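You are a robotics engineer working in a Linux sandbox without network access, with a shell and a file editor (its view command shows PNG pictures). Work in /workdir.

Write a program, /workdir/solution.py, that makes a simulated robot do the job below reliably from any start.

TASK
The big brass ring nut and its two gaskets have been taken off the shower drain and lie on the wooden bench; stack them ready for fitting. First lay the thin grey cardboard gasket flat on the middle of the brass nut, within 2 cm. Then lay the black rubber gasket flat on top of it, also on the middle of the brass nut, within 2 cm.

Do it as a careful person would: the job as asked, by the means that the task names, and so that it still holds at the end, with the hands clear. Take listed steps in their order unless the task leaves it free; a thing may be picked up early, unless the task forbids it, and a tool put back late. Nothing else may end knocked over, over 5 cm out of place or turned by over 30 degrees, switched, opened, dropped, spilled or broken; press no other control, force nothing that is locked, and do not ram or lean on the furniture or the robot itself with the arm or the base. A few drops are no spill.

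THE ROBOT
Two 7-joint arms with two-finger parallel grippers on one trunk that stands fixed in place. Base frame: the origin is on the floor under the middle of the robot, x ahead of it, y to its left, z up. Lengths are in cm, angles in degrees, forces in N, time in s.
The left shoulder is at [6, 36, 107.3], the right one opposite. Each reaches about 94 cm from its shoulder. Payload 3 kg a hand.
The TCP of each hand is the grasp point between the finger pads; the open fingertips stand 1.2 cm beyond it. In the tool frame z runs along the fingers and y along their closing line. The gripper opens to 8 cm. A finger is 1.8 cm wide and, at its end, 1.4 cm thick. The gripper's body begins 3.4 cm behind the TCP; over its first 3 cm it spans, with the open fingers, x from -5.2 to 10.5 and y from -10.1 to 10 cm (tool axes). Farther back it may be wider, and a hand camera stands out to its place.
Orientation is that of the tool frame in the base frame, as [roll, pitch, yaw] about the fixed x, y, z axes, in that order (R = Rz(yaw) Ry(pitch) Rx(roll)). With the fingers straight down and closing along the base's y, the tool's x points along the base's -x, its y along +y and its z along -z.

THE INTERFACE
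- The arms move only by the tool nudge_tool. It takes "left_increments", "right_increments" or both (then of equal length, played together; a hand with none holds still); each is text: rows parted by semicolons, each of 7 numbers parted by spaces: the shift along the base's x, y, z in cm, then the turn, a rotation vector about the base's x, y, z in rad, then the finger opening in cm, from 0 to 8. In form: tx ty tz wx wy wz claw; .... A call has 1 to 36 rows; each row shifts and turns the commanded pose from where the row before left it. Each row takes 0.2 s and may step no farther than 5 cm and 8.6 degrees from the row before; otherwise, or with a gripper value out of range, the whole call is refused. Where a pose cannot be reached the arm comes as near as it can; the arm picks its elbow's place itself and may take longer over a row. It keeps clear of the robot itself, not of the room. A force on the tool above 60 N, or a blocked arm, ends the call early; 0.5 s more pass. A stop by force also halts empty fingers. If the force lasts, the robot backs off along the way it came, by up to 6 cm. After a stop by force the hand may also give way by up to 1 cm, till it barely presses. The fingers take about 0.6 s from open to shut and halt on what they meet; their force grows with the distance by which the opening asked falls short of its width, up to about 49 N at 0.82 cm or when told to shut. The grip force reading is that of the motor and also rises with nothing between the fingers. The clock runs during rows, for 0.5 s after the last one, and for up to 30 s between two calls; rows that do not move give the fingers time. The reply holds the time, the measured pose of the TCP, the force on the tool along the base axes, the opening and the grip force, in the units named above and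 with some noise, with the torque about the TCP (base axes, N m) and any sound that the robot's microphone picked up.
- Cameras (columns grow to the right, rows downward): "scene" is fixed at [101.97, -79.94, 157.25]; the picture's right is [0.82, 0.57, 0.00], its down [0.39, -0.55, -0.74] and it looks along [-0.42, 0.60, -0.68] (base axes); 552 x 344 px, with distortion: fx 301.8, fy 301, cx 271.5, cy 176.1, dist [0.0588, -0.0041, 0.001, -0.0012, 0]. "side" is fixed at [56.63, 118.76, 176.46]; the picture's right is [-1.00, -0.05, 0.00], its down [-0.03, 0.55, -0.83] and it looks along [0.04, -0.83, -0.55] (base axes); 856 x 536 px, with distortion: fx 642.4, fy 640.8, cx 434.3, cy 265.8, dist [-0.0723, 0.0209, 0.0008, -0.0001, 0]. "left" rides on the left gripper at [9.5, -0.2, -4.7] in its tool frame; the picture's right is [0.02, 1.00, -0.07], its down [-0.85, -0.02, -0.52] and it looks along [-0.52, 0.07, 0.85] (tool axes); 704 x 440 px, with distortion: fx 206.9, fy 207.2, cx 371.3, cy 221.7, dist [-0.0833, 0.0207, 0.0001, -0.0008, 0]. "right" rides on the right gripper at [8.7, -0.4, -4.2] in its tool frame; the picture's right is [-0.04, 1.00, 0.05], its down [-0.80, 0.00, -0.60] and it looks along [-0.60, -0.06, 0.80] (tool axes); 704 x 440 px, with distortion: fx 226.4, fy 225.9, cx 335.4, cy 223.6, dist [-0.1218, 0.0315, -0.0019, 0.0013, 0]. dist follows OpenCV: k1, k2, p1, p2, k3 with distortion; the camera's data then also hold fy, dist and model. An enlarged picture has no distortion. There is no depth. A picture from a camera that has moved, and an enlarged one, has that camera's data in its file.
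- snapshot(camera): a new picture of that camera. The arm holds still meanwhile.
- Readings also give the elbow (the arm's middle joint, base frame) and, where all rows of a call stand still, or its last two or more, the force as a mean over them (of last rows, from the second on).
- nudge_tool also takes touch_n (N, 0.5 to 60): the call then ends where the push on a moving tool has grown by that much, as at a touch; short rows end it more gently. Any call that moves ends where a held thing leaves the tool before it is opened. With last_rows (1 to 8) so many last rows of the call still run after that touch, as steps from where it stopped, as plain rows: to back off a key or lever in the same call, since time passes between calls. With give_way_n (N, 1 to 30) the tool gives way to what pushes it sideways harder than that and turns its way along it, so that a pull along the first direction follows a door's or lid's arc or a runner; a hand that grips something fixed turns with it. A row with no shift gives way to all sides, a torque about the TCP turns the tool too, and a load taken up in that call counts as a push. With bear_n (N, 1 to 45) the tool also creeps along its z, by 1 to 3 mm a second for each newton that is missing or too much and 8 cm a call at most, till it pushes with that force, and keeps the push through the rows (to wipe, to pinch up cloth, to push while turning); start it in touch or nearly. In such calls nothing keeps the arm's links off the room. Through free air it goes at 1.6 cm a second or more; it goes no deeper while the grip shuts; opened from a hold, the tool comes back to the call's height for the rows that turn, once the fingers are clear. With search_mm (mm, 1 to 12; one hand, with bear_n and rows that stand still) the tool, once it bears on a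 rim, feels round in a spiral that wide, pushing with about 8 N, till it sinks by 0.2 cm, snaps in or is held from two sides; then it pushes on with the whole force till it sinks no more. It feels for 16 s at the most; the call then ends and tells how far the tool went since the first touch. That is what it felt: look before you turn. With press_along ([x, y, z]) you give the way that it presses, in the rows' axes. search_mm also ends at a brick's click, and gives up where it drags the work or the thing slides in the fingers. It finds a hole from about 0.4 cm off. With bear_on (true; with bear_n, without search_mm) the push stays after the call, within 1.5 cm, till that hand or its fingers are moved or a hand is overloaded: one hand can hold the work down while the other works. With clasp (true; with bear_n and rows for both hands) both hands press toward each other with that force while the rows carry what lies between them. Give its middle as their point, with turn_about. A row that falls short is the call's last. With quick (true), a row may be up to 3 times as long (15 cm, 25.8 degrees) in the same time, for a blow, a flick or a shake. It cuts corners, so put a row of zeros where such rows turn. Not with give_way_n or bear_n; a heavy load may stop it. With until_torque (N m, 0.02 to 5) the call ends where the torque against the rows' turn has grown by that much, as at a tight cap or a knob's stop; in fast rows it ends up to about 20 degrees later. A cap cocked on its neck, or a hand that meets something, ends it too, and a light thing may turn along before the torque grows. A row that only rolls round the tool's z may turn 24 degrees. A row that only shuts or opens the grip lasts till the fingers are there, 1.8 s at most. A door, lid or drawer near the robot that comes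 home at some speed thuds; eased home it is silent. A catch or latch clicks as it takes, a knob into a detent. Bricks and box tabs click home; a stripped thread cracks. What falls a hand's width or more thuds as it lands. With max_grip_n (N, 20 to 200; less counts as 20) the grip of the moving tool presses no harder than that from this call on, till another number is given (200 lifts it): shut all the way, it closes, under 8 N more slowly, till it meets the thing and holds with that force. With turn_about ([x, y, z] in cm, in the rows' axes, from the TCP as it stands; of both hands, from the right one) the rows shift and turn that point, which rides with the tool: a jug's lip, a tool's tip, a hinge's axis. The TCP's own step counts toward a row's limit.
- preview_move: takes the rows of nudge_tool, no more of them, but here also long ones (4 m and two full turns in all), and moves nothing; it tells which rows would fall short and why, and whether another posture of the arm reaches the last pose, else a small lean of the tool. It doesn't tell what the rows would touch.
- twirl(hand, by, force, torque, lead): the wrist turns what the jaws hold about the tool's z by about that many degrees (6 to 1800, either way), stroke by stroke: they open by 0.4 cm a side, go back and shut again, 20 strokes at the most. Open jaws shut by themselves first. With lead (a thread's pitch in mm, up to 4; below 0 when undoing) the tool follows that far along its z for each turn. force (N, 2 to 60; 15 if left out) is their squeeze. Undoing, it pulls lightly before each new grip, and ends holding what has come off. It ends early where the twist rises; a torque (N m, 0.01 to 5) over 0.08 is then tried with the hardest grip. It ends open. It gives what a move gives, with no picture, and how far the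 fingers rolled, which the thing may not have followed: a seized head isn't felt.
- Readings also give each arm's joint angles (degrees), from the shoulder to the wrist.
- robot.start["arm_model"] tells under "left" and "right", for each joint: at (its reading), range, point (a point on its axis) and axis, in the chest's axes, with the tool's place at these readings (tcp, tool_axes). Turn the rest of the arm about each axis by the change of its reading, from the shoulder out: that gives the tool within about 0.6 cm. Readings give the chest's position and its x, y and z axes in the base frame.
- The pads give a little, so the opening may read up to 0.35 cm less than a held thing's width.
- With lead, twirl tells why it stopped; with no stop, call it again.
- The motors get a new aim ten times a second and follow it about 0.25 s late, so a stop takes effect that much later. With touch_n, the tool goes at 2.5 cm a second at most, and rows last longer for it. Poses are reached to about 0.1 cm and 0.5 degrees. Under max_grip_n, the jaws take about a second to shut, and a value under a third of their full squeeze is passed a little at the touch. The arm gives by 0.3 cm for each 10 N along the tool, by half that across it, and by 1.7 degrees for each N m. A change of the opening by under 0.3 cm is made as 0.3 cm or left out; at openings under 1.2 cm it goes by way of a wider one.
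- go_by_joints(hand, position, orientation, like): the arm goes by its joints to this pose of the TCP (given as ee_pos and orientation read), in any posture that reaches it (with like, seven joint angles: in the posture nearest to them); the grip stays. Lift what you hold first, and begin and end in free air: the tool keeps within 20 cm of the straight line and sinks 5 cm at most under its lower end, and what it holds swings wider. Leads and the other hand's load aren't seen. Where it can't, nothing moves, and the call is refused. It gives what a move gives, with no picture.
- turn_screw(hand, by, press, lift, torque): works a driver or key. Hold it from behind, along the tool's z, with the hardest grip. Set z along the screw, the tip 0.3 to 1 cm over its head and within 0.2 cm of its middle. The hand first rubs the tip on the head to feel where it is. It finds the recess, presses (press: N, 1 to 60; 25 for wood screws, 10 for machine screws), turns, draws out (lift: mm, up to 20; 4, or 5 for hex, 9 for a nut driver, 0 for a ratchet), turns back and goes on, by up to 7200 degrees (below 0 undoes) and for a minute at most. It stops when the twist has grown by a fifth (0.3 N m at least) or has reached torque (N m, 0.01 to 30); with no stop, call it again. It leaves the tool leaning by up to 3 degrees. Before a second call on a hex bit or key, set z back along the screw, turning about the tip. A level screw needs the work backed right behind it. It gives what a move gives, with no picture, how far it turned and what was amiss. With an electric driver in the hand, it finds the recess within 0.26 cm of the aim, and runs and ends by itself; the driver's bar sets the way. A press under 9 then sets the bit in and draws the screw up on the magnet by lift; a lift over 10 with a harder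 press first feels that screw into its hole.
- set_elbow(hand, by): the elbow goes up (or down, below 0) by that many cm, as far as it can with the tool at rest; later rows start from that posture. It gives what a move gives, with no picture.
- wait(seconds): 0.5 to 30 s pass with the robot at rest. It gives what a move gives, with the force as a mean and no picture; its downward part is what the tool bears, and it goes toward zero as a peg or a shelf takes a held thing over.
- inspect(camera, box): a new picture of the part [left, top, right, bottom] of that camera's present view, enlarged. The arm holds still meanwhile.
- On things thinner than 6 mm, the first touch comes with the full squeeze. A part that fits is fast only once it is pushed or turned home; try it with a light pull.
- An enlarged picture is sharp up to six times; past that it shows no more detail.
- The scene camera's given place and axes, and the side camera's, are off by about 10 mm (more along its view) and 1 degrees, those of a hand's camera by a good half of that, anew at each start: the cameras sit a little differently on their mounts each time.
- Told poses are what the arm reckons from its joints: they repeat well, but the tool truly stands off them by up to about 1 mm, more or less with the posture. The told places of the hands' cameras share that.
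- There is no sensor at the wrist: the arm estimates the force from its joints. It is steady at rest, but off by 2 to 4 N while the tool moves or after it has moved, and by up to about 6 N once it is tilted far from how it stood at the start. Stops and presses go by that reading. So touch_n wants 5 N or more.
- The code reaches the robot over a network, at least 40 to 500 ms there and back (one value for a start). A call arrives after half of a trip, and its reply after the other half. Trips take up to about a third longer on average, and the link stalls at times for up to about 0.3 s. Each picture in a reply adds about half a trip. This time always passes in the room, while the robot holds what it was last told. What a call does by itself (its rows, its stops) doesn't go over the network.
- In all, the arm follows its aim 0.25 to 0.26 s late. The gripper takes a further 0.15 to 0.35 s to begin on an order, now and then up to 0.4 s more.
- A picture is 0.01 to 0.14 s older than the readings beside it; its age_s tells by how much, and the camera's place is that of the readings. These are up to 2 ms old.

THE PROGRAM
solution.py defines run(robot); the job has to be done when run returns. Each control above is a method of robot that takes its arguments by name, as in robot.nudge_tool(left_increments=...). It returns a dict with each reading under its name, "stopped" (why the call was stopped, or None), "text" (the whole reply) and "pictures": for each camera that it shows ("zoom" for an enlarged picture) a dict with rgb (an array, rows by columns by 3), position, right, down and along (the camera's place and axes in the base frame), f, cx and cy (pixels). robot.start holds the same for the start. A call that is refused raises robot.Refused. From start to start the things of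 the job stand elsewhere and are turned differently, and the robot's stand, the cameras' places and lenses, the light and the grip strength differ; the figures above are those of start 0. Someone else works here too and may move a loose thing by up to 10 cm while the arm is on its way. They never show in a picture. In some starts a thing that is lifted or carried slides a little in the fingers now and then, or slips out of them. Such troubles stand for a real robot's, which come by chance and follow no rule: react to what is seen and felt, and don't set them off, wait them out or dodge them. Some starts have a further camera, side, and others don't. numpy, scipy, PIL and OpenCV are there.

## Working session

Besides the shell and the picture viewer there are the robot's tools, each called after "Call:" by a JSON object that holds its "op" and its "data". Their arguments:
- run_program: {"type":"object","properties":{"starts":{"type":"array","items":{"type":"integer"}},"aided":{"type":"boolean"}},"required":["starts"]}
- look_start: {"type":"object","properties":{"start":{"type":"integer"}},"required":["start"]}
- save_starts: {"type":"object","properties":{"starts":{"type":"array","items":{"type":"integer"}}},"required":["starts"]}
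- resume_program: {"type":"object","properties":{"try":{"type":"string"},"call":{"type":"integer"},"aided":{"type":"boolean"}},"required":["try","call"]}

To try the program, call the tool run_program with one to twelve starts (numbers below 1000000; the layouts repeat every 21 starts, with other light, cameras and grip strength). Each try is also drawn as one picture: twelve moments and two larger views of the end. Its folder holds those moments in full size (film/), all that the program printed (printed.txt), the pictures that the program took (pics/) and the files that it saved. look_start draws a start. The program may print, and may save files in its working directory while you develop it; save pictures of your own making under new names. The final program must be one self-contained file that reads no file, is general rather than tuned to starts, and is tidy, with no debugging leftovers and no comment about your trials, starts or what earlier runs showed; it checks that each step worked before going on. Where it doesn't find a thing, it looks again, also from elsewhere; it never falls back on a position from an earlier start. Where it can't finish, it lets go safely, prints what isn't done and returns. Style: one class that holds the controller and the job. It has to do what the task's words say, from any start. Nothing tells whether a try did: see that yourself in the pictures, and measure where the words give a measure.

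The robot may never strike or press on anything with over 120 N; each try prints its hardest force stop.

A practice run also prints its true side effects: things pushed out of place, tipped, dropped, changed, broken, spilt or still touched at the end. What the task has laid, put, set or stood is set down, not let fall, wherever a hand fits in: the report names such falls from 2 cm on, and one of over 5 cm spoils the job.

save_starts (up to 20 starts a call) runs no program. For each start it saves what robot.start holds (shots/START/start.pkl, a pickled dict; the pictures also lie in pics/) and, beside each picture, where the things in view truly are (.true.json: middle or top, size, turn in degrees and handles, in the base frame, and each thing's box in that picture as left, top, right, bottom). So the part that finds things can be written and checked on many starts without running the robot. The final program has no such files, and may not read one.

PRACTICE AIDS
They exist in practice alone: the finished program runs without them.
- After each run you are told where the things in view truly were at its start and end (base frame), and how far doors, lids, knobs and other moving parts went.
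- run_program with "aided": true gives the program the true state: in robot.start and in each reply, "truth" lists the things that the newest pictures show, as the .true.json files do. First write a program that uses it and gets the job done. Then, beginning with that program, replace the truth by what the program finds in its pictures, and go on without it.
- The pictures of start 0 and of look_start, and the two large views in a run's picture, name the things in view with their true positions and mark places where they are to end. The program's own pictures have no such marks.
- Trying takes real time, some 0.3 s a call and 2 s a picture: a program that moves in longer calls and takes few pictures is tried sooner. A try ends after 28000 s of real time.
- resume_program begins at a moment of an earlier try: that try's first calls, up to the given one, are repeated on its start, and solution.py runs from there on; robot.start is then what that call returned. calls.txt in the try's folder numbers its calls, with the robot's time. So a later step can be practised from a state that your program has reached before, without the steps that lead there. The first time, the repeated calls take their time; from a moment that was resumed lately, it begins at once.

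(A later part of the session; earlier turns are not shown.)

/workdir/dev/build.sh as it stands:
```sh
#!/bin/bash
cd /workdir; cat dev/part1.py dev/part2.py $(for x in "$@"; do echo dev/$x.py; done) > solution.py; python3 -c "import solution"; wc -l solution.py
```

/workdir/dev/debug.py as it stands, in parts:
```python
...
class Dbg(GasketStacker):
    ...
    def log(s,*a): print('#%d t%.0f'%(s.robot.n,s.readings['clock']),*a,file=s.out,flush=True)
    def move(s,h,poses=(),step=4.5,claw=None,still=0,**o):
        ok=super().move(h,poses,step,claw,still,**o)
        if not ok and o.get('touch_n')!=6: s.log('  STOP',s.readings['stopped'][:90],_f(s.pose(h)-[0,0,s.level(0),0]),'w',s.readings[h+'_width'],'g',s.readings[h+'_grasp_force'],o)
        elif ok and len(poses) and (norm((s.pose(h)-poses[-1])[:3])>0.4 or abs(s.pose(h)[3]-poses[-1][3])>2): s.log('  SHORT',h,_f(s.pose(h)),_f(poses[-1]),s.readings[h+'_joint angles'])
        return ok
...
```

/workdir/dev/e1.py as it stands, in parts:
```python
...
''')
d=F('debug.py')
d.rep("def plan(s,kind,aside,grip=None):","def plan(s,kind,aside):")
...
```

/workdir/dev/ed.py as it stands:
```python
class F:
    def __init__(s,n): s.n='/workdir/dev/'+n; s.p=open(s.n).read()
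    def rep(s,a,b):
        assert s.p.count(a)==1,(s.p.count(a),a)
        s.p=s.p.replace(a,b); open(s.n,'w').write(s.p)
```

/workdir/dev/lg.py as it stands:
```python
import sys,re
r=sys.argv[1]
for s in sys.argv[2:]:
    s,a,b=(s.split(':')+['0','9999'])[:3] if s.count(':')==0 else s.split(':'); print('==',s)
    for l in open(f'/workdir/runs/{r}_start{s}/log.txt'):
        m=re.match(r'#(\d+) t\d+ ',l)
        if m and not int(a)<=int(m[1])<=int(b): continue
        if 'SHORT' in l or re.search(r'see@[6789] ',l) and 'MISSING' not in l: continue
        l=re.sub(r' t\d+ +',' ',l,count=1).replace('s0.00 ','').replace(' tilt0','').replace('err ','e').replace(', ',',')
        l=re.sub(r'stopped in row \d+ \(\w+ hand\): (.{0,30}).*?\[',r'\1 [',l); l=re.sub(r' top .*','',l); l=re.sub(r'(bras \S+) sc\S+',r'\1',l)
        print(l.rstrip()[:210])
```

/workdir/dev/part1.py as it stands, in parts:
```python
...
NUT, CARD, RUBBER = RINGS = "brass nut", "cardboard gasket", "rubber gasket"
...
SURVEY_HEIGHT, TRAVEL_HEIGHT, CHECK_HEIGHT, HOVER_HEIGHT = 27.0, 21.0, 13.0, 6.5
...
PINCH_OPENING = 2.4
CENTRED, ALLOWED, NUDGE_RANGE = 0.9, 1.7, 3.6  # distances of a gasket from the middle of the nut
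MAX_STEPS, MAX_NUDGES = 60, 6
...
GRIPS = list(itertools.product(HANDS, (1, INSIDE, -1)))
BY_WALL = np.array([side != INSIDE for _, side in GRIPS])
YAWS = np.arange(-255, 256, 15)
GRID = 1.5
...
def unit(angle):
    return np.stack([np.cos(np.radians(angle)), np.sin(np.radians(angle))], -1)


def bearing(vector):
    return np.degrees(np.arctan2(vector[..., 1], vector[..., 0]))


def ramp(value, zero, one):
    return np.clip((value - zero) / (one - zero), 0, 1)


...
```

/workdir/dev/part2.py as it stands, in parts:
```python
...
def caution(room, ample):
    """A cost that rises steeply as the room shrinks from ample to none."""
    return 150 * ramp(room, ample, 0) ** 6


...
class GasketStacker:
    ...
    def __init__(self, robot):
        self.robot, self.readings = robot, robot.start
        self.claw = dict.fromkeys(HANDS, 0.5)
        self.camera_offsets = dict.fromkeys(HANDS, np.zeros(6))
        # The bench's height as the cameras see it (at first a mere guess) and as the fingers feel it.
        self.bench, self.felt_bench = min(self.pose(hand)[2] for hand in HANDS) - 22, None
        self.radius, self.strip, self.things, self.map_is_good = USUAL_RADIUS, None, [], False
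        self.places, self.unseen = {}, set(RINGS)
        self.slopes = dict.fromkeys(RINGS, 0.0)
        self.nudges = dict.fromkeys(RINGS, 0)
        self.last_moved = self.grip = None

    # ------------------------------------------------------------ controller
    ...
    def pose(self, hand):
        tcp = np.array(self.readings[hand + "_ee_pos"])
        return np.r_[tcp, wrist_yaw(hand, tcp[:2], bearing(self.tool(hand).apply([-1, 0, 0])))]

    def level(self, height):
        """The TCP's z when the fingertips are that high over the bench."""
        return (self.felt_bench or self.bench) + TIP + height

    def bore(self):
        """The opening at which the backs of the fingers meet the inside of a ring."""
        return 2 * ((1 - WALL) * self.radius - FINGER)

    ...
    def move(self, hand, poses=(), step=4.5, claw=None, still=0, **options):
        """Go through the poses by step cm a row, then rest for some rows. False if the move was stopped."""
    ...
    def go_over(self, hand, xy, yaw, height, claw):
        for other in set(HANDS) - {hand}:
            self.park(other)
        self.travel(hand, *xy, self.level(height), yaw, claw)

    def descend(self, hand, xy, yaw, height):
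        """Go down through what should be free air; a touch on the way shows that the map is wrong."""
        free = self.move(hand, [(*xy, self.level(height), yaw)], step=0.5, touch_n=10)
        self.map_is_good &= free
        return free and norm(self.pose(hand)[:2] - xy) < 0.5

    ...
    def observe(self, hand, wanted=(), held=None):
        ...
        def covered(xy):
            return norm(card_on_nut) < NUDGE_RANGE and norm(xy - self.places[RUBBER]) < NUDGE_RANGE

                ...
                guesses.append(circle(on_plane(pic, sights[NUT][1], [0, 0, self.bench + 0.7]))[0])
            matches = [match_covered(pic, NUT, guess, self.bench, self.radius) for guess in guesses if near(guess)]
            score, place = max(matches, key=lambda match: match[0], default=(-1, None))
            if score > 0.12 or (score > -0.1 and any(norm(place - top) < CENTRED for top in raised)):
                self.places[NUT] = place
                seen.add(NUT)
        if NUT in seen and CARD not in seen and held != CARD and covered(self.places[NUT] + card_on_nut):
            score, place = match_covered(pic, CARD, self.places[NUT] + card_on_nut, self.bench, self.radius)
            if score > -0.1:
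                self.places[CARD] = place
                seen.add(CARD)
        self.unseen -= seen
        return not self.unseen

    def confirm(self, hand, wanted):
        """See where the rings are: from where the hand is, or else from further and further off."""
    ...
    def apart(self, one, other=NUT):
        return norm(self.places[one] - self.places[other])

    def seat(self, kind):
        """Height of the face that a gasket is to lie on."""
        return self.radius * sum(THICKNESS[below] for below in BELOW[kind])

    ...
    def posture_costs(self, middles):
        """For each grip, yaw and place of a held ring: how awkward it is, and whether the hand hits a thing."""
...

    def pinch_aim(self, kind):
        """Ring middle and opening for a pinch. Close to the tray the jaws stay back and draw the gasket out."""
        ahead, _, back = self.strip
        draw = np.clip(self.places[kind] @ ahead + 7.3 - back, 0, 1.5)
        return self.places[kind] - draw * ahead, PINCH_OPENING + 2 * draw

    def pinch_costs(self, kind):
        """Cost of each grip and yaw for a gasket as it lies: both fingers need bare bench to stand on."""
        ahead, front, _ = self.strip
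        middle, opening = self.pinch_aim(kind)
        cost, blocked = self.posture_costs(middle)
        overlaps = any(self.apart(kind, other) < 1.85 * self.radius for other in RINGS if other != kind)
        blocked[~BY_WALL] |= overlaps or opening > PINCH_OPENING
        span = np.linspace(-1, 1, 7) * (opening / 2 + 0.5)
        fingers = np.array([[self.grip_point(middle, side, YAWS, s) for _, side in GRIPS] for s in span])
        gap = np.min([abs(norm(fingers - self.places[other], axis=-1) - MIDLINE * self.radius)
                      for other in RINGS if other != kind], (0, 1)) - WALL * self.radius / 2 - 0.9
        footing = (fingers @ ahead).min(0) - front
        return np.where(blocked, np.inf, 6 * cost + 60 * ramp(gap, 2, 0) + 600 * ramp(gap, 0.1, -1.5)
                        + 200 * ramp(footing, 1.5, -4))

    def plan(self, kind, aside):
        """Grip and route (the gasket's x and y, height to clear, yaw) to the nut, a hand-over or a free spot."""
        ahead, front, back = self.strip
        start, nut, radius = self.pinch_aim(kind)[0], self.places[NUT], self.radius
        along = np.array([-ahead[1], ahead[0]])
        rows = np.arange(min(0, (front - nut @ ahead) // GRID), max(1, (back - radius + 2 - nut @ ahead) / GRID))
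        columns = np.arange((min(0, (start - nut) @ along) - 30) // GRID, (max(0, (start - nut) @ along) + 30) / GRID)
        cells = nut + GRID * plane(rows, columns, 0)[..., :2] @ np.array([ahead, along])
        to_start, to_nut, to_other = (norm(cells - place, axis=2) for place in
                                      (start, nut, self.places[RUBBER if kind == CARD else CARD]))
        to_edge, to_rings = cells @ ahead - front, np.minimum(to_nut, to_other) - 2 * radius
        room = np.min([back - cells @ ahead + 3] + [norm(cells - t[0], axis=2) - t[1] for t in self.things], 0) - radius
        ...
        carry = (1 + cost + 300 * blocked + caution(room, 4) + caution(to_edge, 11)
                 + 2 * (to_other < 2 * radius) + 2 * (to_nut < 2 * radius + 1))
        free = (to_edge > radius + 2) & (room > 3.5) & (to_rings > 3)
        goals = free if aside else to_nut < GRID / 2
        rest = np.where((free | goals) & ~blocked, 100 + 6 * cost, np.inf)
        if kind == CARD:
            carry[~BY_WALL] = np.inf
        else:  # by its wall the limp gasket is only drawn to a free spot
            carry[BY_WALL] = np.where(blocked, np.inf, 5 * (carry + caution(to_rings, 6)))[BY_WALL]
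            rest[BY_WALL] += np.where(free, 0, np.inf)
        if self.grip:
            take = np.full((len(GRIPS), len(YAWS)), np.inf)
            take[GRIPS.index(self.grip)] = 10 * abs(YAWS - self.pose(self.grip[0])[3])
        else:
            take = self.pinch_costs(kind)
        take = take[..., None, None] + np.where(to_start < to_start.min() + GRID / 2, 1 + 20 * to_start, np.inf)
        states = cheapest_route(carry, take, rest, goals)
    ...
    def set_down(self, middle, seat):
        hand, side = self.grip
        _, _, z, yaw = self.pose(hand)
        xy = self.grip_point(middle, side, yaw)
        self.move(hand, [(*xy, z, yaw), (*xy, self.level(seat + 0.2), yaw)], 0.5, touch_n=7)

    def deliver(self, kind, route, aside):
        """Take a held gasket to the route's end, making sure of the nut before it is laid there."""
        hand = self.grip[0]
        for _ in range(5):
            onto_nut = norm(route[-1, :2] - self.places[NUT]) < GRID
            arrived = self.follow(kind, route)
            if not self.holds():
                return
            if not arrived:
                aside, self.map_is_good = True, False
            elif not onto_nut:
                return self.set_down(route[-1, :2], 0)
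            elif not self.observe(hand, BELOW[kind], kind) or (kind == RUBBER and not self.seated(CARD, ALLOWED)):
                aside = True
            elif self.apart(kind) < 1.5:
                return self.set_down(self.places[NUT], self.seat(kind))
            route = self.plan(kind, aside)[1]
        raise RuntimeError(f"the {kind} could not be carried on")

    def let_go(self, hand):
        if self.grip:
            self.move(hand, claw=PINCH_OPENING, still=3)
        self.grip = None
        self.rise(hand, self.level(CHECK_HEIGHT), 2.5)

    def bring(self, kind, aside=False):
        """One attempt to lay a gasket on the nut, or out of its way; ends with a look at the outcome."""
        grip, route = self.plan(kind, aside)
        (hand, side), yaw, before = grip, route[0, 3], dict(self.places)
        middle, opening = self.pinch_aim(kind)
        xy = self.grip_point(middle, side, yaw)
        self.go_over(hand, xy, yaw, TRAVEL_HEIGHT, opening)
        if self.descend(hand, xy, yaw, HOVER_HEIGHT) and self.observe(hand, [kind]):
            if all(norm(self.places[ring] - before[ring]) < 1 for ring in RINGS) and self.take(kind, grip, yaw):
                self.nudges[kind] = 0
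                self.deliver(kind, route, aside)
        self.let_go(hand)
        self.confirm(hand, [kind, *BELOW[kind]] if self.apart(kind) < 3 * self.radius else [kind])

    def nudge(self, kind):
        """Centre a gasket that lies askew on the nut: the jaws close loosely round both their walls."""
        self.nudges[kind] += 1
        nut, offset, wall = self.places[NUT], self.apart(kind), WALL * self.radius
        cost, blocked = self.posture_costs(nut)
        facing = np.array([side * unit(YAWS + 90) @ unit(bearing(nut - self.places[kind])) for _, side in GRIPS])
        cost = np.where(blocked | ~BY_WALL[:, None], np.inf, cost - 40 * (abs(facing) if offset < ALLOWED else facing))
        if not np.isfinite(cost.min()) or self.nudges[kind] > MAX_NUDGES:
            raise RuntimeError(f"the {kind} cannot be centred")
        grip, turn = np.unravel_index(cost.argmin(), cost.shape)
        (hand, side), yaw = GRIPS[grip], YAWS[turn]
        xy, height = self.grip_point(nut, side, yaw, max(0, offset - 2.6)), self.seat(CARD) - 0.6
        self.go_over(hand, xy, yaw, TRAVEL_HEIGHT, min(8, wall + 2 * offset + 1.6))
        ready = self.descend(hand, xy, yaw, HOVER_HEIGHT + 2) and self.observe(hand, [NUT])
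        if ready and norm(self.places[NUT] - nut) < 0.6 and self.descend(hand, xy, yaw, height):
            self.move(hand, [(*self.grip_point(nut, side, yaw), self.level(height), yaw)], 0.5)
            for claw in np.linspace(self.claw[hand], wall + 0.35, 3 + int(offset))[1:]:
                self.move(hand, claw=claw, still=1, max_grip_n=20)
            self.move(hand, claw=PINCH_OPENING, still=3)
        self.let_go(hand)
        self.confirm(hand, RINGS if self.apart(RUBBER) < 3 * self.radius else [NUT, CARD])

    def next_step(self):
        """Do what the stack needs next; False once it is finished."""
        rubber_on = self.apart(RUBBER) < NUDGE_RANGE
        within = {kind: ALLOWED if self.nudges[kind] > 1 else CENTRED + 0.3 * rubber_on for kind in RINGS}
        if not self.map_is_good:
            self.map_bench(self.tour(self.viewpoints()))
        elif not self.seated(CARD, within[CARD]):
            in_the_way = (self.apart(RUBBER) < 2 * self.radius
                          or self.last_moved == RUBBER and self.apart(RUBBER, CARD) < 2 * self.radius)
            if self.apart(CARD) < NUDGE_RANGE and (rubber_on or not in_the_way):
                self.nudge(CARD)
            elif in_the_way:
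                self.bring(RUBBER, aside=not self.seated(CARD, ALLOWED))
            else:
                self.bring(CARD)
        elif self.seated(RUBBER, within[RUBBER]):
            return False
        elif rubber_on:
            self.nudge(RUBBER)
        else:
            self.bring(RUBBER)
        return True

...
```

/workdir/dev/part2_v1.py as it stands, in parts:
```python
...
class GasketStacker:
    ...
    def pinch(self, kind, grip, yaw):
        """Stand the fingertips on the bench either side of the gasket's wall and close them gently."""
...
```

```bash
cd /workdir/dev && python3 - <<'EOF'
from ed import F
b=F('part2.py')
i=b.p.index('    def nudge(self'); j=b.p.index('    def next_step(')
b.rep(b.p[i:j],'''    def nudge(self, kind):
        """Centre a gasket that lies askew on the nut: the fingers hook it in, sink into the nut and spread."""
        self.nudges[kind] += 1
        nut, outward = self.places[NUT], unit(bearing(self.places[kind] - self.places[NUT]))
        middle = self.off_tray(nut, 6.9)
        entry = self.off_tray(nut + outward * max(0, self.apart(kind) - 1.4), 6.9)
        cost, blocked = (part.max(2) for part in self.posture_costs(np.array([entry, middle])))
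        cost = np.where(blocked | BY_WALL[:, None], np.inf, cost - 200 * abs(unit(YAWS + 90) @ outward))
        if not np.isfinite(cost.min()) or self.nudges[kind] > MAX_NUDGES:
            raise RuntimeError(f"the {kind} cannot be centred")
        grip, turn = np.unravel_index(cost.argmin(), cost.shape)
        hand, yaw, height = GRIPS[grip][0], YAWS[turn], self.seat(kind) + 0.25
        self.go_over(hand, entry, yaw, TRAVEL_HEIGHT, 0.5)
        if self.descend(hand, entry, yaw, height):
            self.move(hand, [(*middle, self.level(height), yaw)], 0.5, touch_n=10)
            if self.descend(hand, middle, yaw, 0.5):
                for claw in np.linspace(1.5, self.bore() - 0.1, 8):
                    self.move(hand, claw=claw, still=2, max_grip_n=20)
                    if self.readings[hand + "_width"] < claw - 0.3:
                        break
                self.move(hand, claw=1.5, still=3)
        self.let_go(hand)
        self.confirm(hand, RINGS if self.apart(RUBBER) < 3 * self.radius else [NUT, CARD])

''')
b.rep('''    def pinch_aim(self, kind):
        """Ring middle and opening for a pinch. Close to the tray the jaws stay back and draw the gasket out."""
        ahead, _, back = self.strip
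        draw = np.clip(self.places[kind] @ ahead + 7.3 - back, 0, 1.5)
        return self.places[kind] - draw * ahead, PINCH_OPENING + 2 * draw
''','''    def off_tray(self, xy, room):
        """The place, moved forward a little if it has less than that room to the back of the strip."""
        ahead, _, back = self.strip
        return xy - np.clip(xy @ ahead + room - back, 0, 1.5) * ahead

    def pinch_aim(self, kind):
        """Ring middle and opening for a pinch. Close to the tray the jaws stay back and draw the gasket out."""
        middle = self.off_tray(self.places[kind], 7.3)
        return middle, PINCH_OPENING + 2 * norm(middle - self.places[kind])
''')
b.rep("start, nut, radius = self.pinch_aim(kind)[0], self.places[NUT], self.radius","start, nut, radius = self.pinch_aim(kind)[0], self.off_tray(self.places[NUT], 6.9), self.radius")
b.rep("onto_nut = norm(route[-1, :2] - self.places[NUT]) < GRID","onto_nut = norm(route[-1, :2] - self.places[NUT]) < self.radius")
b.rep('''            elif self.apart(kind) < 1.5:
                return self.set_down(self.places[NUT], self.seat(kind))''','''            elif self.apart(kind) < ALLOWED:
                return self.set_down(self.off_tray(self.places[NUT], 6.9), self.seat(kind))''')
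b.rep('''        return np.where(blocked, np.inf, 6 * cost + 60 * ramp(gap, 2, 0) + 600 * ramp(gap, 0.1, -1.5)
                        + 200 * ramp(footing, 1.5, -4))''','''        cost = 6 * cost + 60 * ramp(gap, 2, 0) + 600 * ramp(gap, 0.1, -0.6) + 200 * ramp(footing, 1.5, -4)
        return np.where(blocked | (gap < -0.6), np.inf, cost + self.misses)''')
b.rep("5 * (carry + caution(to_rings, 6))","5 * carry + 15 * np.maximum(4 - to_rings, 0)")
b.rep('''        self.last_moved = self.grip = None
''','''        self.misses = np.zeros((len(GRIPS), len(YAWS)))  # extra cost of the ways of taking that have just failed
        self.last_moved = self.grip = None
''')
b.rep('''        self.go_over(hand, xy, yaw, TRAVEL_HEIGHT, opening)
''','''        self.misses[GRIPS.index(grip)] += 100 * ramp(abs(YAWS - yaw), 30, 0)
        self.go_over(hand, xy, yaw, TRAVEL_HEIGHT, opening)
''')
b.rep('''                self.nudges[kind] = 0
''','''                self.nudges[kind] = self.misses[:] = 0
''')
b.rep("return norm(card_on_nut) < NUDGE_RANGE and norm(xy - self.places[RUBBER]) < NUDGE_RANGE","return all(norm(xy - self.places[ring]) < NUDGE_RANGE[RUBBER] for ring in (NUT, RUBBER))")
b.rep("            if score > -0.1:\n                self.places[CARD]","            if score > -0.1 and covered(place):\n                self.places[CARD]")
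b.rep("rubber_on = self.apart(RUBBER) < NUDGE_RANGE","rubber_on = self.apart(RUBBER) < NUDGE_RANGE[RUBBER]")
b.rep("self.apart(CARD) < NUDGE_RANGE and","self.apart(CARD) < NUDGE_RANGE[CARD] and")
a=F('part1.py')
a.rep("CENTRED, ALLOWED, NUDGE_RANGE = 0.9, 1.7, 3.6  # distances of a gasket from the middle of the nut","CENTRED, ALLOWED = 0.9, 1.7  # distances of a gasket from the middle of the nut\nNUDGE_RANGE = {CARD: 5.0, RUBBER: 4.2}")
d=F('debug.py')
d.rep("        if not ok and o.get","        if claw==1.5 and still==3: s.log('  spread to',s.last_w,'of %.2f'%s.bore(),'yaw %.0f'%s.pose(h)[3])\n        s.last_w=s.readings[h+'_width']\n        if not ok and o.get")
EOF
./build.sh debug exp5
```

```text
990 solution.py
```

Call:
{"op": "run_program", "data": {"starts": [5,10,21,108,109,111,114,116,119,121,123,127], "aided": true}}

```text
start 5: the program ran to its end; ended at 322 s after 162 calls; force stops 0; side effects: lock nut was pushed out of place; picture: runs/024_start5/film.png
truly, at the start (base frame, cm): cardboard gasket middle [61.2, 5.1, 75.2], turned -133.0 degrees; brass lock nut middle [74.8, -10.9, 75.8], turned -117.0 degrees; flat rubber gasket middle [58.1, -13.7, 75.3], turned 71.0 degrees; lid middle [62.8, -37.1, 84.8], turned -66.0 degrees; washing soda tub middle [62.8, -37.1, 80.0], turned -66.0 degrees
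truly, at the end (base frame, cm): cardboard gasket middle [70.3, -3.0, 76.4], turned -170.0 degrees; brass lock nut middle [70.3, -3.5, 75.8], turned -118.0 degrees; flat rubber gasket middle [71.0, -3.8, 76.6], turned 83.0 degrees; lid middle [62.8, -37.1, 84.8], turned -66.0 degrees; washing soda tub middle [62.8, -37.1, 80.0], turned -66.0 degrees
The cardboard gasket lies flat, 0.6 cm from the middle of the nut.
The rubber gasket lies flat, 0.6 cm from the middle of the nut.

start 10: the program ran to its end; ended at 273 s after 128 calls; force stops 0; side effects: none; picture: runs/024_start10/film.png
truly, at the start (base frame, cm): cardboard gasket middle [59.9, 8.5, 75.1], turned 139.0 degrees; brass lock nut middle [70.2, -14.4, 75.6], turned -128.0 degrees; flat rubber gasket middle [65.1, -33.2, 75.1], turned 152.0 degrees; long pvc pipe middle [59.9, -50.4, 82.1], turned -2.0 degrees; short pvc pipe middle [77.7, -44.5, 79.8], turned -133.0 degrees
truly, at the end (base frame, cm): cardboard gasket middle [69.6, -14.6, 76.2], turned 156.0 degrees; brass lock nut middle [70.0, -13.9, 75.6], turned -130.0 degrees; flat rubber gasket middle [71.0, -14.7, 76.3], turned 145.0 degrees; long pvc pipe middle [59.9, -50.4, 82.1], turned -2.0 degrees
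The cardboard gasket lies flat, 1.1 cm from the middle of the nut.
The rubber gasket lies flat, 1.1 cm from the middle of the nut.

start 21: the program ran to its end; ended at 356 s after 170 calls; force stops 0; side effects: none; picture: runs/024_start21/film.png
truly, at the start (base frame, cm): cardboard gasket middle [71.2, 27.1, 84.3], turned 121.0 degrees; brass lock nut middle [77.6, -16.3, 84.9], turned 126.0 degrees; flat rubber gasket middle [73.7, -51.6, 84.4], turned -110.0 degrees
truly, at the end (base frame, cm): cardboard gasket middle [77.2, -16.0, 85.7], turned 111.0 degrees; brass lock nut middle [77.3, -16.3, 84.9], turned 125.0 degrees; flat rubber gasket middle [78.4, -16.5, 85.7], turned -105.0 degrees
The cardboard gasket lies flat, 0.5 cm from the middle of the nut.
The rubber gasket lies flat, 1.2 cm from the middle of the nut.

start 108: the program ran to its end; ended at 349 s after 154 calls; force stops 0; side effects: none; picture: runs/024_start108/film.png
truly, at the start (base frame, cm): cardboard gasket middle [68.7, 34.2, 80.3], turned 123.0 degrees; brass lock nut middle [76.8, 8.1, 80.9], turned 102.0 degrees; flat rubber gasket middle [61.0, 3.0, 80.4], turned -101.0 degrees; long pvc pipe middle [57.1, 20.4, 87.9], turned -30.0 degrees; measuring jug middle [58.4, 58.9, 87.4], turned 147.0 degrees
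truly, at the end (base frame, cm): cardboard gasket middle [76.4, 7.6, 81.6], turned 161.0 degrees; brass lock nut middle [76.8, 8.1, 80.9], turned 101.0 degrees; flat rubber gasket middle [76.7, 8.3, 81.9], turned -52.0 degrees; measuring jug middle [58.4, 58.9, 87.4], turned 147.0 degrees
The cardboard gasket lies flat, 0.4 cm from the middle of the nut.
The rubber gasket lies flat, 0.3 cm from the middle of the nut.

start 109: the program ran to its end; ended at 291 s after 116 calls; force stops 0; side effects: none; picture: runs/024_start109/film.png
truly, at the start (base frame, cm): cardboard gasket middle [37.0, 29.9, 84.9], turned -73.0 degrees; brass lock nut middle [38.2, 4.2, 85.5], turned 5.0 degrees; flat rubber gasket middle [60.2, -28.5, 85.0], turned 1.0 degrees; long pvc pipe middle [55.8, 20.3, 92.9], turned 23.0 degrees; lid middle [47.1, 55.7, 96.2], turned -30.0 degrees; washing soda tub middle [47.1, 55.7, 90.6], turned -30.0 degrees; measuring jug middle [52.3, -56.8, 93.0], turned 165.0 degrees; steel drain strainer middle [88.6, 13.2, 97.2], turned -124.0 degrees; brass shower drain middle [88.6, 13.2, 94.4], turned -124.0 degrees
truly, at the end (base frame, cm): cardboard gasket middle [38.1, 4.2, 86.3], turned -74.0 degrees; brass lock nut middle [38.2, 4.3, 85.5], turned 6.0 degrees; flat rubber gasket middle [38.3, 4.3, 86.5], turned -8.0 degrees; lid middle [47.1, 55.7, 96.2], turned -30.0 degrees; washing soda tub middle [47.1, 55.7, 90.6], turned -30.0 degrees; measuring jug middle [52.3, -56.8, 93.0], turned 165.0 degrees; flat screwdriver middle [74.1, 68.7, 86.4], turned -10.0 degrees
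The cardboard gasket lies flat, 0.4 cm from the middle of the nut.
The rubber gasket lies flat, 0.2 cm from the middle of the nut.

start 111: the program ran to its end; ended at 421 s after 213 calls; force stops 0; side effects: none; picture: runs/024_start111/film.png
truly, at the start (base frame, cm): cardboard gasket middle [60.4, 20.2, 76.2], turned 157.0 degrees; brass lock nut middle [71.7, -13.4, 76.8], turned -105.0 degrees; flat rubber gasket middle [64.8, -39.5, 76.3], turned -44.0 degrees; long pvc pipe middle [78.1, -28.3, 83.5], turned -40.0 degrees; medium pvc pipe middle [76.4, 4.3, 82.0], turned -107.0 degrees
truly, at the end (base frame, cm): cardboard gasket middle [72.2, -13.2, 77.5], turned 158.0 degrees; brass lock nut middle [71.9, -13.3, 76.8], turned -105.0 degrees; flat rubber gasket middle [73.9, -11.3, 77.5], turned -44.0 degrees
Stopped: the rubber gasket cannot be centred
The cardboard gasket lies flat, 0.4 cm from the middle of the nut.
Not done: the rubber gasket does not lie flat on the middle of the nut.

start 114: the program ran to its end; ended at 226 s after 101 calls; force stops 0; side effects: none; picture: runs/024_start114/film.png
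truly, at the start (base frame, cm): cardboard gasket middle [59.9, 69.7, 80.8], turned 19.0 degrees; brass lock nut middle [59.4, 12.7, 81.4], turned -128.0 degrees; flat rubber gasket middle [66.9, -11.5, 80.9], turned -18.0 degrees; long pvc pipe middle [63.6, 29.1, 88.5], turned -129.0 degrees
truly, at the end (base frame, cm): cardboard gasket middle [59.7, 11.8, 82.1], turned 33.0 degrees; brass lock nut middle [59.6, 12.4, 81.4], turned -127.0 degrees; flat rubber gasket middle [60.2, 13.2, 82.1], turned -10.0 degrees
The cardboard gasket lies flat, 0.5 cm from the middle of the nut.
The rubber gasket lies flat, 0.8 cm from the middle of the nut.

start 116: the program ran to its end; ended at 366 s after 166 calls; force stops 0; side effects: none; picture: runs/024_start116/film.png
truly, at the start (base frame, cm): cardboard gasket middle [64.5, 30.0, 75.6], turned 146.0 degrees; brass lock nut middle [62.0, 1.4, 76.1], turned -169.0 degrees; flat rubber gasket middle [73.1, -44.6, 75.7], turned 137.0 degrees; medium pvc pipe middle [63.0, -19.4, 81.3], turned 31.0 degrees; long pvc pipe middle [74.1, -23.9, 82.7], turned 21.0 degrees
truly, at the end (base frame, cm): cardboard gasket middle [62.4, 1.4, 76.8], turned 142.0 degrees; brass lock nut middle [62.4, 1.4, 76.1], turned -173.0 degrees; flat rubber gasket middle [62.3, 1.5, 77.1], turned 104.0 degrees
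The cardboard gasket lies flat, 0.3 cm from the middle of the nut.
The rubber gasket lies flat, 0.0 cm from the middle of the nut.

start 119: the program ran to its end; ended at 280 s after 129 calls; force stops 0; side effects: none; picture: runs/024_start119/film.png
truly, at the start (base frame, cm): cardboard gasket middle [74.1, 22.2, 82.0], turned 56.0 degrees; brass lock nut middle [66.3, 5.8, 82.6], turned 121.0 degrees; flat rubber gasket middle [75.0, -11.3, 82.1], turned -118.0 degrees; measuring jug middle [67.9, -36.7, 89.3], turned -52.0 degrees; short pvc pipe middle [80.9, 3.1, 87.2], turned -34.0 degrees
truly, at the end (base frame, cm): cardboard gasket middle [66.0, 6.2, 83.3], turned 51.0 degrees; brass lock nut middle [65.0, 7.0, 82.6], turned 120.0 degrees; flat rubber gasket middle [64.8, 6.1, 83.5], turned -119.0 degrees; measuring jug middle [67.9, -36.7, 89.3], turned -52.0 degrees
The cardboard gasket lies flat, 1.4 cm from the middle of the nut.
The rubber gasket lies flat, 0.9 cm from the middle of the nut.

start 121: the program ran to its end; ended at 272 s after 128 calls; force stops 0; side effects: none; picture: runs/024_start121/film.png
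truly, at the start (base frame, cm): cardboard gasket middle [73.3, 15.6, 81.6], turned 32.0 degrees; brass lock nut middle [61.3, -13.4, 82.2], turned -48.0 degrees; flat rubber gasket middle [63.5, -62.5, 81.7], turned 147.0 degrees; medium pvc pipe middle [66.9, -40.6, 87.8], turned -99.0 degrees
truly, at the end (base frame, cm): cardboard gasket middle [59.9, -12.6, 83.0], turned 38.0 degrees; brass lock nut middle [59.7, -12.7, 82.2], turned -49.0 degrees; flat rubber gasket middle [61.1, -13.2, 82.9], turned 153.0 degrees; medium pvc pipe middle [66.9, -40.6, 87.8], turned -99.0 degrees
The cardboard gasket lies flat, 0.3 cm from the middle of the nut.
The rubber gasket lies flat, 1.6 cm from the middle of the nut.

start 123: the program ran to its end; ended at 257 s after 127 calls; force stops 0; side effects: none; picture: runs/024_start123/film.png
truly, at the start (base frame, cm): cardboard gasket middle [62.1, 21.3, 80.5], turned -148.0 degrees; brass lock nut middle [75.9, -7.6, 81.1], turned 51.0 degrees; flat rubber gasket middle [72.2, -36.5, 80.6], turned 147.0 degrees; short pvc pipe middle [62.5, 4.9, 85.6], turned 54.0 degrees; medium pvc pipe middle [68.9, -53.1, 86.6], turned -125.0 degrees; measuring jug middle [60.7, 47.4, 88.2], turned 160.0 degrees
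truly, at the end (base frame, cm): cardboard gasket middle [75.7, -8.5, 82.0], turned -127.0 degrees; brass lock nut middle [74.6, -8.8, 81.1], turned 28.0 degrees; flat rubber gasket middle [74.6, -7.6, 82.0], turned 141.0 degrees; measuring jug middle [60.7, 47.4, 88.2], turned 160.0 degrees; medium pvc pipe middle [68.9, -53.1, 86.6], turned -125.0 degrees
The cardboard gasket lies flat, 1.0 cm from the middle of the nut.
The rubber gasket lies flat, 1.3 cm from the middle of the nut.

start 127: the program ran to its end; ended at 356 s after 155 calls; force stops 0; side effects: none; picture: runs/024_start127/film.png
truly, at the start (base frame, cm): cardboard gasket middle [77.6, 47.1, 73.7], turned -119.0 degrees; brass lock nut middle [74.5, 25.3, 74.2], turned 135.0 degrees; flat rubber gasket middle [66.3, -12.2, 73.8], turned -113.0 degrees; long pvc pipe middle [63.9, 10.1, 80.8], turned 47.0 degrees; lid middle [63.5, 66.4, 83.7], turned -104.0 degrees; washing soda tub middle [63.5, 66.4, 78.7], turned -104.0 degrees
truly, at the end (base frame, cm): cardboard gasket middle [75.0, 25.4, 74.9], turned -85.0 degrees; brass lock nut middle [74.8, 25.5, 74.2], turned 137.0 degrees; flat rubber gasket middle [75.4, 26.6, 74.9], turned -25.0 degrees; lid middle [63.5, 66.4, 83.7], turned -104.0 degrees; washing soda tub middle [63.5, 66.4, 78.7], turned -104.0 degrees
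The cardboard gasket lies flat, 0.4 cm from the middle of the nut.
The rubber gasket lies flat, 1.3 cm from the middle of the nut.
```

```bash
cd /workdir; python3 dev/lg.py 024 5:40:999 111:40:150 123:40:999 10:40:999 121:40:999| grep -v "pinch ok\|see@3\|set_down"
```

```text
== 5
#41 STOP the held thing left the tool;  [60.3,9.6,0.3,15.1] w 0.84 g 0.0 {'max_grip_n': 20,'bear_n': 8}
#42 pinch MISS z 76.55 ask 0.60 w 0.65 g 0.0
#45 see@12 card [61.8,5.6] sc0.97 [e0.19 h0.1]
#45 PLAN card  ('right',1) 12 [61.6,5.8,0.3,45.0] -> [74.8,-10.8,1.2,15.0]
#57 MISS-PLACE card [-0.9,-3.2] 3.3
#61 see@13 bras [70.2,-2.9] [e0.29 h0.6] | card [73.5,-13.0] s0.01 sc0.81 [e0.17 h-0.0]
#61 PLAN card  ('right',-1) 7 [73.6,-12.3,1.2,-30.0] -> [70.2,-2.9,1.2,-30.0]
#69 pinch MISS z 76.40 ask 0.93 w 1.46 g 0.1
#72 see@13 bras [70.2,-2.9] [e0.24 h0.6] | card [73.6,-12.9] sc0.86 [e0.20 h-0.0]
#72 PLAN card  ('right',-1) 7 [73.6,-12.4,1.2,-30.0] -> [70.2,-2.9,1.2,-30.0]
#81 STOP the held thing left the tool;  [71.2,-16.9,1.3,-30.2] w 0.95 g 0.1 {}
#84 see@13 bras [70.2,-2.8] [e0.35 h0.6] | card [73.4,-13.7] s0.01 sc0.87 [e0.17 h0.0]
#84 PLAN card  ('right',-1) 8 [73.5,-13.8,1.2,-30.0] -> [70.2,-2.8,1.2,-30.0]
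#92 STOP the held thing left the tool;  [71.2,-17.6,0.1,-30.2] w 0.97 g 0.1 {'max_grip_n': 20,'bear_n': 8}
#93 pinch MISS z 76.52 ask 0.60 w 0.95 g 0.0
#96 see@13 bras [70.3,-2.9] [e0.33 h0.6] | card [73.7,-13.9] s0.01 sc0.85 [e0.14 h0.0]
#96 PLAN card  ('right',-1) 8 [73.5,-13.8,1.2,-30.0] -> [70.3,-2.9,1.2,-30.0]
#111 see@13 bras [70.2,-2.9] [e0.27 h0.6] | card [70.3,-2.9] s0.03 sc0.90 [e0.25 h1.3] | rubb [58.3,-13.7] sc0.97 [e0.24 h0.1]
#111 PLAN rubb  ('right',0) 9 [58.4,-13.7,0.3,0.0] -> [70.2,-2.9,1.4,0.0]
#122 MISS-PLACE rubb [1.3,-0.4] 1.4
#126 see@13 bras [70.0,-3.0] [e0.15 h0.6] | card [70.1,-3.1] s0.03 sc0.59 [e0.16 h1.3] | rubb [71.4,-3.6] s0.02 sc0.92 [e0.13 h1.4]
#126 NUDGE rubb 1.5
#141 spread to 4.13 of 5.05 yaw -135
#143 see@13 bras [70.7,-3.5] [e0.75 h0.6] | card [69.8,-2.2] s0.03 sc0.52 [e0.11 h1.2] | rubb [70.5,-3.3] s0.05 sc0.69 [e0.08 h1.4]
#143 NUDGE card 1.5
#158 spread to 4.1 of 5.05 yaw 30
#160 see@13 bras [70.6,-3.5] [e0.26 h0.6] | card [70.5,-2.8] s0.03 sc0.58 [e0.25 h1.2] | rubb [71.2,-3.7] s0.01 sc0.87 [e0.21 h1.4]
#162 END
== 111
#44 MISS-PLACE card [3.7,-1.5] 4.0
#48 see@13 bras [71.9,-13.3] [e0.27 h0.7] | card [75.6,-14.8] s0.19 sc0.72 [e0.07 h1.1 tilt11] | rubb [64.9,-39.5] sc0.96 [e0.11 h0.2]
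#48 NUDGE card 3.9
#63 spread to 5.0 of 5.17 yaw 45
#65 see@13 bras [71.7,-13.3] [e0.21 h0.7] | card [72.1,-13.0] s0.03 sc0.64 [e0.12 h1.4]
#65 PLAN rubb  ('right',0) 18 [64.8,-39.4,0.3,-15.0] -> [71.7,-13.3,1.4,-15.0]
#76 MISS-PLACE rubb [-3.6,-3.4] 5.0
#80 see@13 bras [71.9,-13.5] [e0.08 h0.7] | card [72.2,-12.9] s0.03 sc0.58 [e0.17 h1.4] | rubb [68.4,-16.6] s0.20 sc0.77 [e0.14 h1.2 tilt13]
#80 PLAN rubb  ('right',-1) 7 [67.7,-16.8,1.4,-45.0] -> [65.4,-26.0,1.4,-45.0]
#94 see@13 bras [71.9,-13.5] [e0.08 h0.7] | card [72.0,-13.3] s0.01 sc0.69 [e0.13 h1.4] | rubb [65.4,-26.0] s0.01 sc0.92 [e0.12 h0.2]
#94 PLAN rubb  ('right',0) 9 [65.4,-26.0,1.4,-15.0] -> [71.9,-13.5,1.4,-15.0]
#105 MISS-PLACE rubb [2.2,1.4] 2.6
#109 see@13 bras [71.9,-13.4] [e0.04 h0.7] | card [72.3,-13.1] s0.01 sc0.51 [e0.25 h1.4] | rubb [74.3,-11.8] s0.05 sc0.81 [e0.10 h1.3 tilt1]
#109 NUDGE rubb 2.9
#124 spread to 4.94 of 5.17 yaw -45
#126 see@13 bras [71.9,-13.4] [e0.04 h0.7] | card [72.5,-13.1] s0.01 sc0.52 [e0.25 h1.4] | rubb [74.2,-11.7] s0.04 sc0.83 [e0.20 h1.4]
#126 NUDGE rubb 2.8
#141 spread to 4.98 of 5.17 yaw -45
#143 see@13 bras [71.9,-13.4] [e0.04 h0.7] | card [72.5,-13.3] s0.01 sc0.52 [e0.20 h1.4] | rubb [74.2,-11.8] s0.04 sc0.84 [e0.19 h1.4]
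#143 NUDGE rubb 2.8
== 123
#43 MISS-PLACE card [-2.2,-4.5] 5.0
#47 see@13 bras [76.0,-7.6] [e0.08 h0.7] | card [74.0,-12.1] s0.16 sc0.75 [e0.14 h1.1 tilt10] | rubb [72.2,-36.5] s0.01 sc0.77 [e0.07 h0.2]
#47 NUDGE card 4.9
#62 spread to 5.38 of 5.69 yaw -0
#64 see@13 bras [76.0,-7.5] [e0.12 h0.7] | card [75.2,-7.5] s0.02 sc0.84 [e0.04 h1.4]
#64 PLAN rubb  ('right',0) 23 [72.0,-36.1,0.3,15.0] -> [76.0,-7.5,1.5,0.0]
#75 MISS-PLACE rubb [-1.6,3.7] 4.0
#79 see@13 bras [76.0,-7.3] [e0.31 h0.7] | card [75.4,-7.5] s0.02 sc0.54 [e0.12 h1.4] | rubb [74.3,-3.8] s0.25 sc0.69 [e0.21 h1.3 tilt9]
#79 NUDGE rubb 3.9
#91 spread to 3.52 of 5.69 yaw 0
#93 see@13 bras [74.6,-7.7] [e0.06 h0.7] | card [76.0,-8.3] s0.02 sc0.62 [e0.11 h1.5 tilt3] | rubb [74.7,-6.3] s0.16 sc0.74 [e0.23 h1.6 tilt3]
#93 NUDGE card 1.5
#107 spread to 4.56 of 5.69 yaw 15
#109 see@13 bras [74.7,-8.2] [e0.17 h0.7] | card [75.7,-7.8] s0.02 sc0.61 [e0.10 h1.6 tilt5] | rubb [74.7,-6.8] s0.14 sc0.60 [e0.19 h1.6 tilt2]
#109 NUDGE rubb 1.4
#123 spread to 4.52 of 5.69 yaw 0
#125 see@13 bras [74.7,-8.7] [e0.14 h0.7] | card [75.7,-8.5] s0.02 sc0.62 [e0.03 h1.6 tilt4] | rubb [74.8,-7.4] s0.13 sc0.65 [e0.30 h1.6 tilt2]
#127 END
== 10
#43 MISS-PLACE card [-4.9,-0.9] 5.0
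#47 see@13 bras [70.3,-14.4] [e0.12 h0.6] | card [65.5,-15.2] s0.18 sc0.72 [e0.09 h0.9 tilt10] | rubb [65.2,-33.2] s0.01 sc0.96 [e0.10 h0.1]
#47 NUDGE card 4.9
#62 spread to 4.81 of 5.03 yaw 90
#64 see@13 bras [70.2,-14.4] [e0.06 h0.6] | card [70.2,-15.1] s0.01 sc0.68 [e0.08 h1.3]
#64 PLAN rubb  ('right',0) 14 [65.4,-33.8,0.3,15.0] -> [70.2,-14.4,1.4,15.0]
#75 MISS-PLACE rubb [4.8,-1.4] 5.0
#79 see@13 bras [70.3,-14.2] [e0.22 h0.6] | card [70.1,-15.0] s0.02 sc0.51 [e0.09 h1.3 tilt1] | rubb [75.1,-15.6] s0.15 sc0.78 [e0.22 h1.0 tilt10]
#79 PLAN rubb  ('right',1) 10 [74.8,-15.8,1.4,90.0] -> [71.5,-29.2,0.3,90.0]
#93 see@13 bras [70.3,-14.4] [e0.14 h0.6] | card [70.1,-15.0] s0.01 sc0.56 [e0.07 h1.3] | rubb [71.3,-29.2] sc0.93 [e0.12 h0.1]
#93 PLAN rubb  ('right',0) 11 [71.6,-29.5,0.3,-15.0] -> [70.3,-14.4,1.4,-15.0]
#104 MISS-PLACE rubb [3.4,-2.1] 4.0
#108 see@13 bras [70.4,-14.3] [e0.27 h0.6] | card [70.3,-15.0] s0.01 sc0.54 [e0.09 h1.2] | rubb [73.4,-17.1] s0.18 sc0.76 [e0.13 h1.0 tilt11]
#108 NUDGE rubb 4.1
#122 spread to 3.99 of 5.03 yaw 30
#124 see@13 bras MISSING [70.4,-14.3] sc0.00 [e0.58 h0.6] | card MISSING [70.3,-15.0] s0.01 sc0.56 [e0.79 h1.2] | rubb [70.9,-14.7] s0.12 sc0.76 [e0.08 h1.3 tilt5]
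#127 see@27 bras [70.2,-13.9] [e0.24 h0.6] | card [69.7,-14.8] s0.01 sc0.51 [e0.20 h1.2] | rubb [71.0,-14.8] s0.02 sc0.71 [e0.09 h1.3 tilt5]
#128 END
== 121
#42 MISS-PLACE card [6.9,1.1] 7.0
#46 see@13 bras [61.2,-13.5] [e0.11 h0.7] | card [67.6,-12.4] s0.14 sc0.68 [e0.17 h1.0 tilt9]
#46 PLAN card  ('right',1) 5 [67.3,-12.7,1.3,-30.0] -> [61.2,-13.5,1.3,-30.0]
#62 see@13 bras [61.3,-13.4] [e0.01 h0.6] | card [61.7,-13.5] s0.04 sc0.55 [e0.13 h1.4]
#62 PLAN rubb  ('right',0) 33 [63.3,-61.9,0.3,0.0] -> [61.3,-13.4,1.5,0.0]
#73 PLAN rubb aside ('right',0) 8 [61.3,-13.4,1.5,0.0] -> [72.9,-4.2,1.5,0.0]
#78 see@13 bras [61.3,-13.2] [e0.16 h0.6] | card [61.8,-13.5] s0.03 sc0.62 [e0.27 h1.4] | rubb [72.9,-4.0] s0.01 sc0.95 [e0.20 h0.1]
#78 PLAN rubb  ('right',0) 8 [73.0,-4.0,1.5,15.0] -> [61.3,-13.2,1.5,15.0]
#89 MISS-PLACE rubb [2.6,-2.0] 3.3
#93 see@13 bras [61.2,-13.4] [e0.14 h0.6] | card [61.9,-13.4] s0.03 sc0.44 [e0.33 h1.4] | rubb [64.0,-15.4] s0.18 sc0.76 [e0.14 h1.2 tilt8]
#93 NUDGE rubb 3.4
#107 spread to 4.64 of 5.72 yaw 60
#109 see@13 bras [60.4,-13.2] [e0.19 h0.6] | card [60.7,-12.8] s0.03 sc0.00 [e0.29 h1.4] | rubb [61.9,-13.5] s0.13 sc0.74 [e0.24 h1.3 tilt4]
#109 NUDGE rubb 1.6
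#124 spread to 4.6 of 5.72 yaw -105
#126 see@13 bras [59.6,-12.6] [e0.19 h0.6] | card [59.9,-12.6] s0.03 sc0.39 [e0.03 h1.4] | rubb [61.0,-13.4] s0.11 sc0.70 [e0.21 h1.3 tilt4]
#128 END
```

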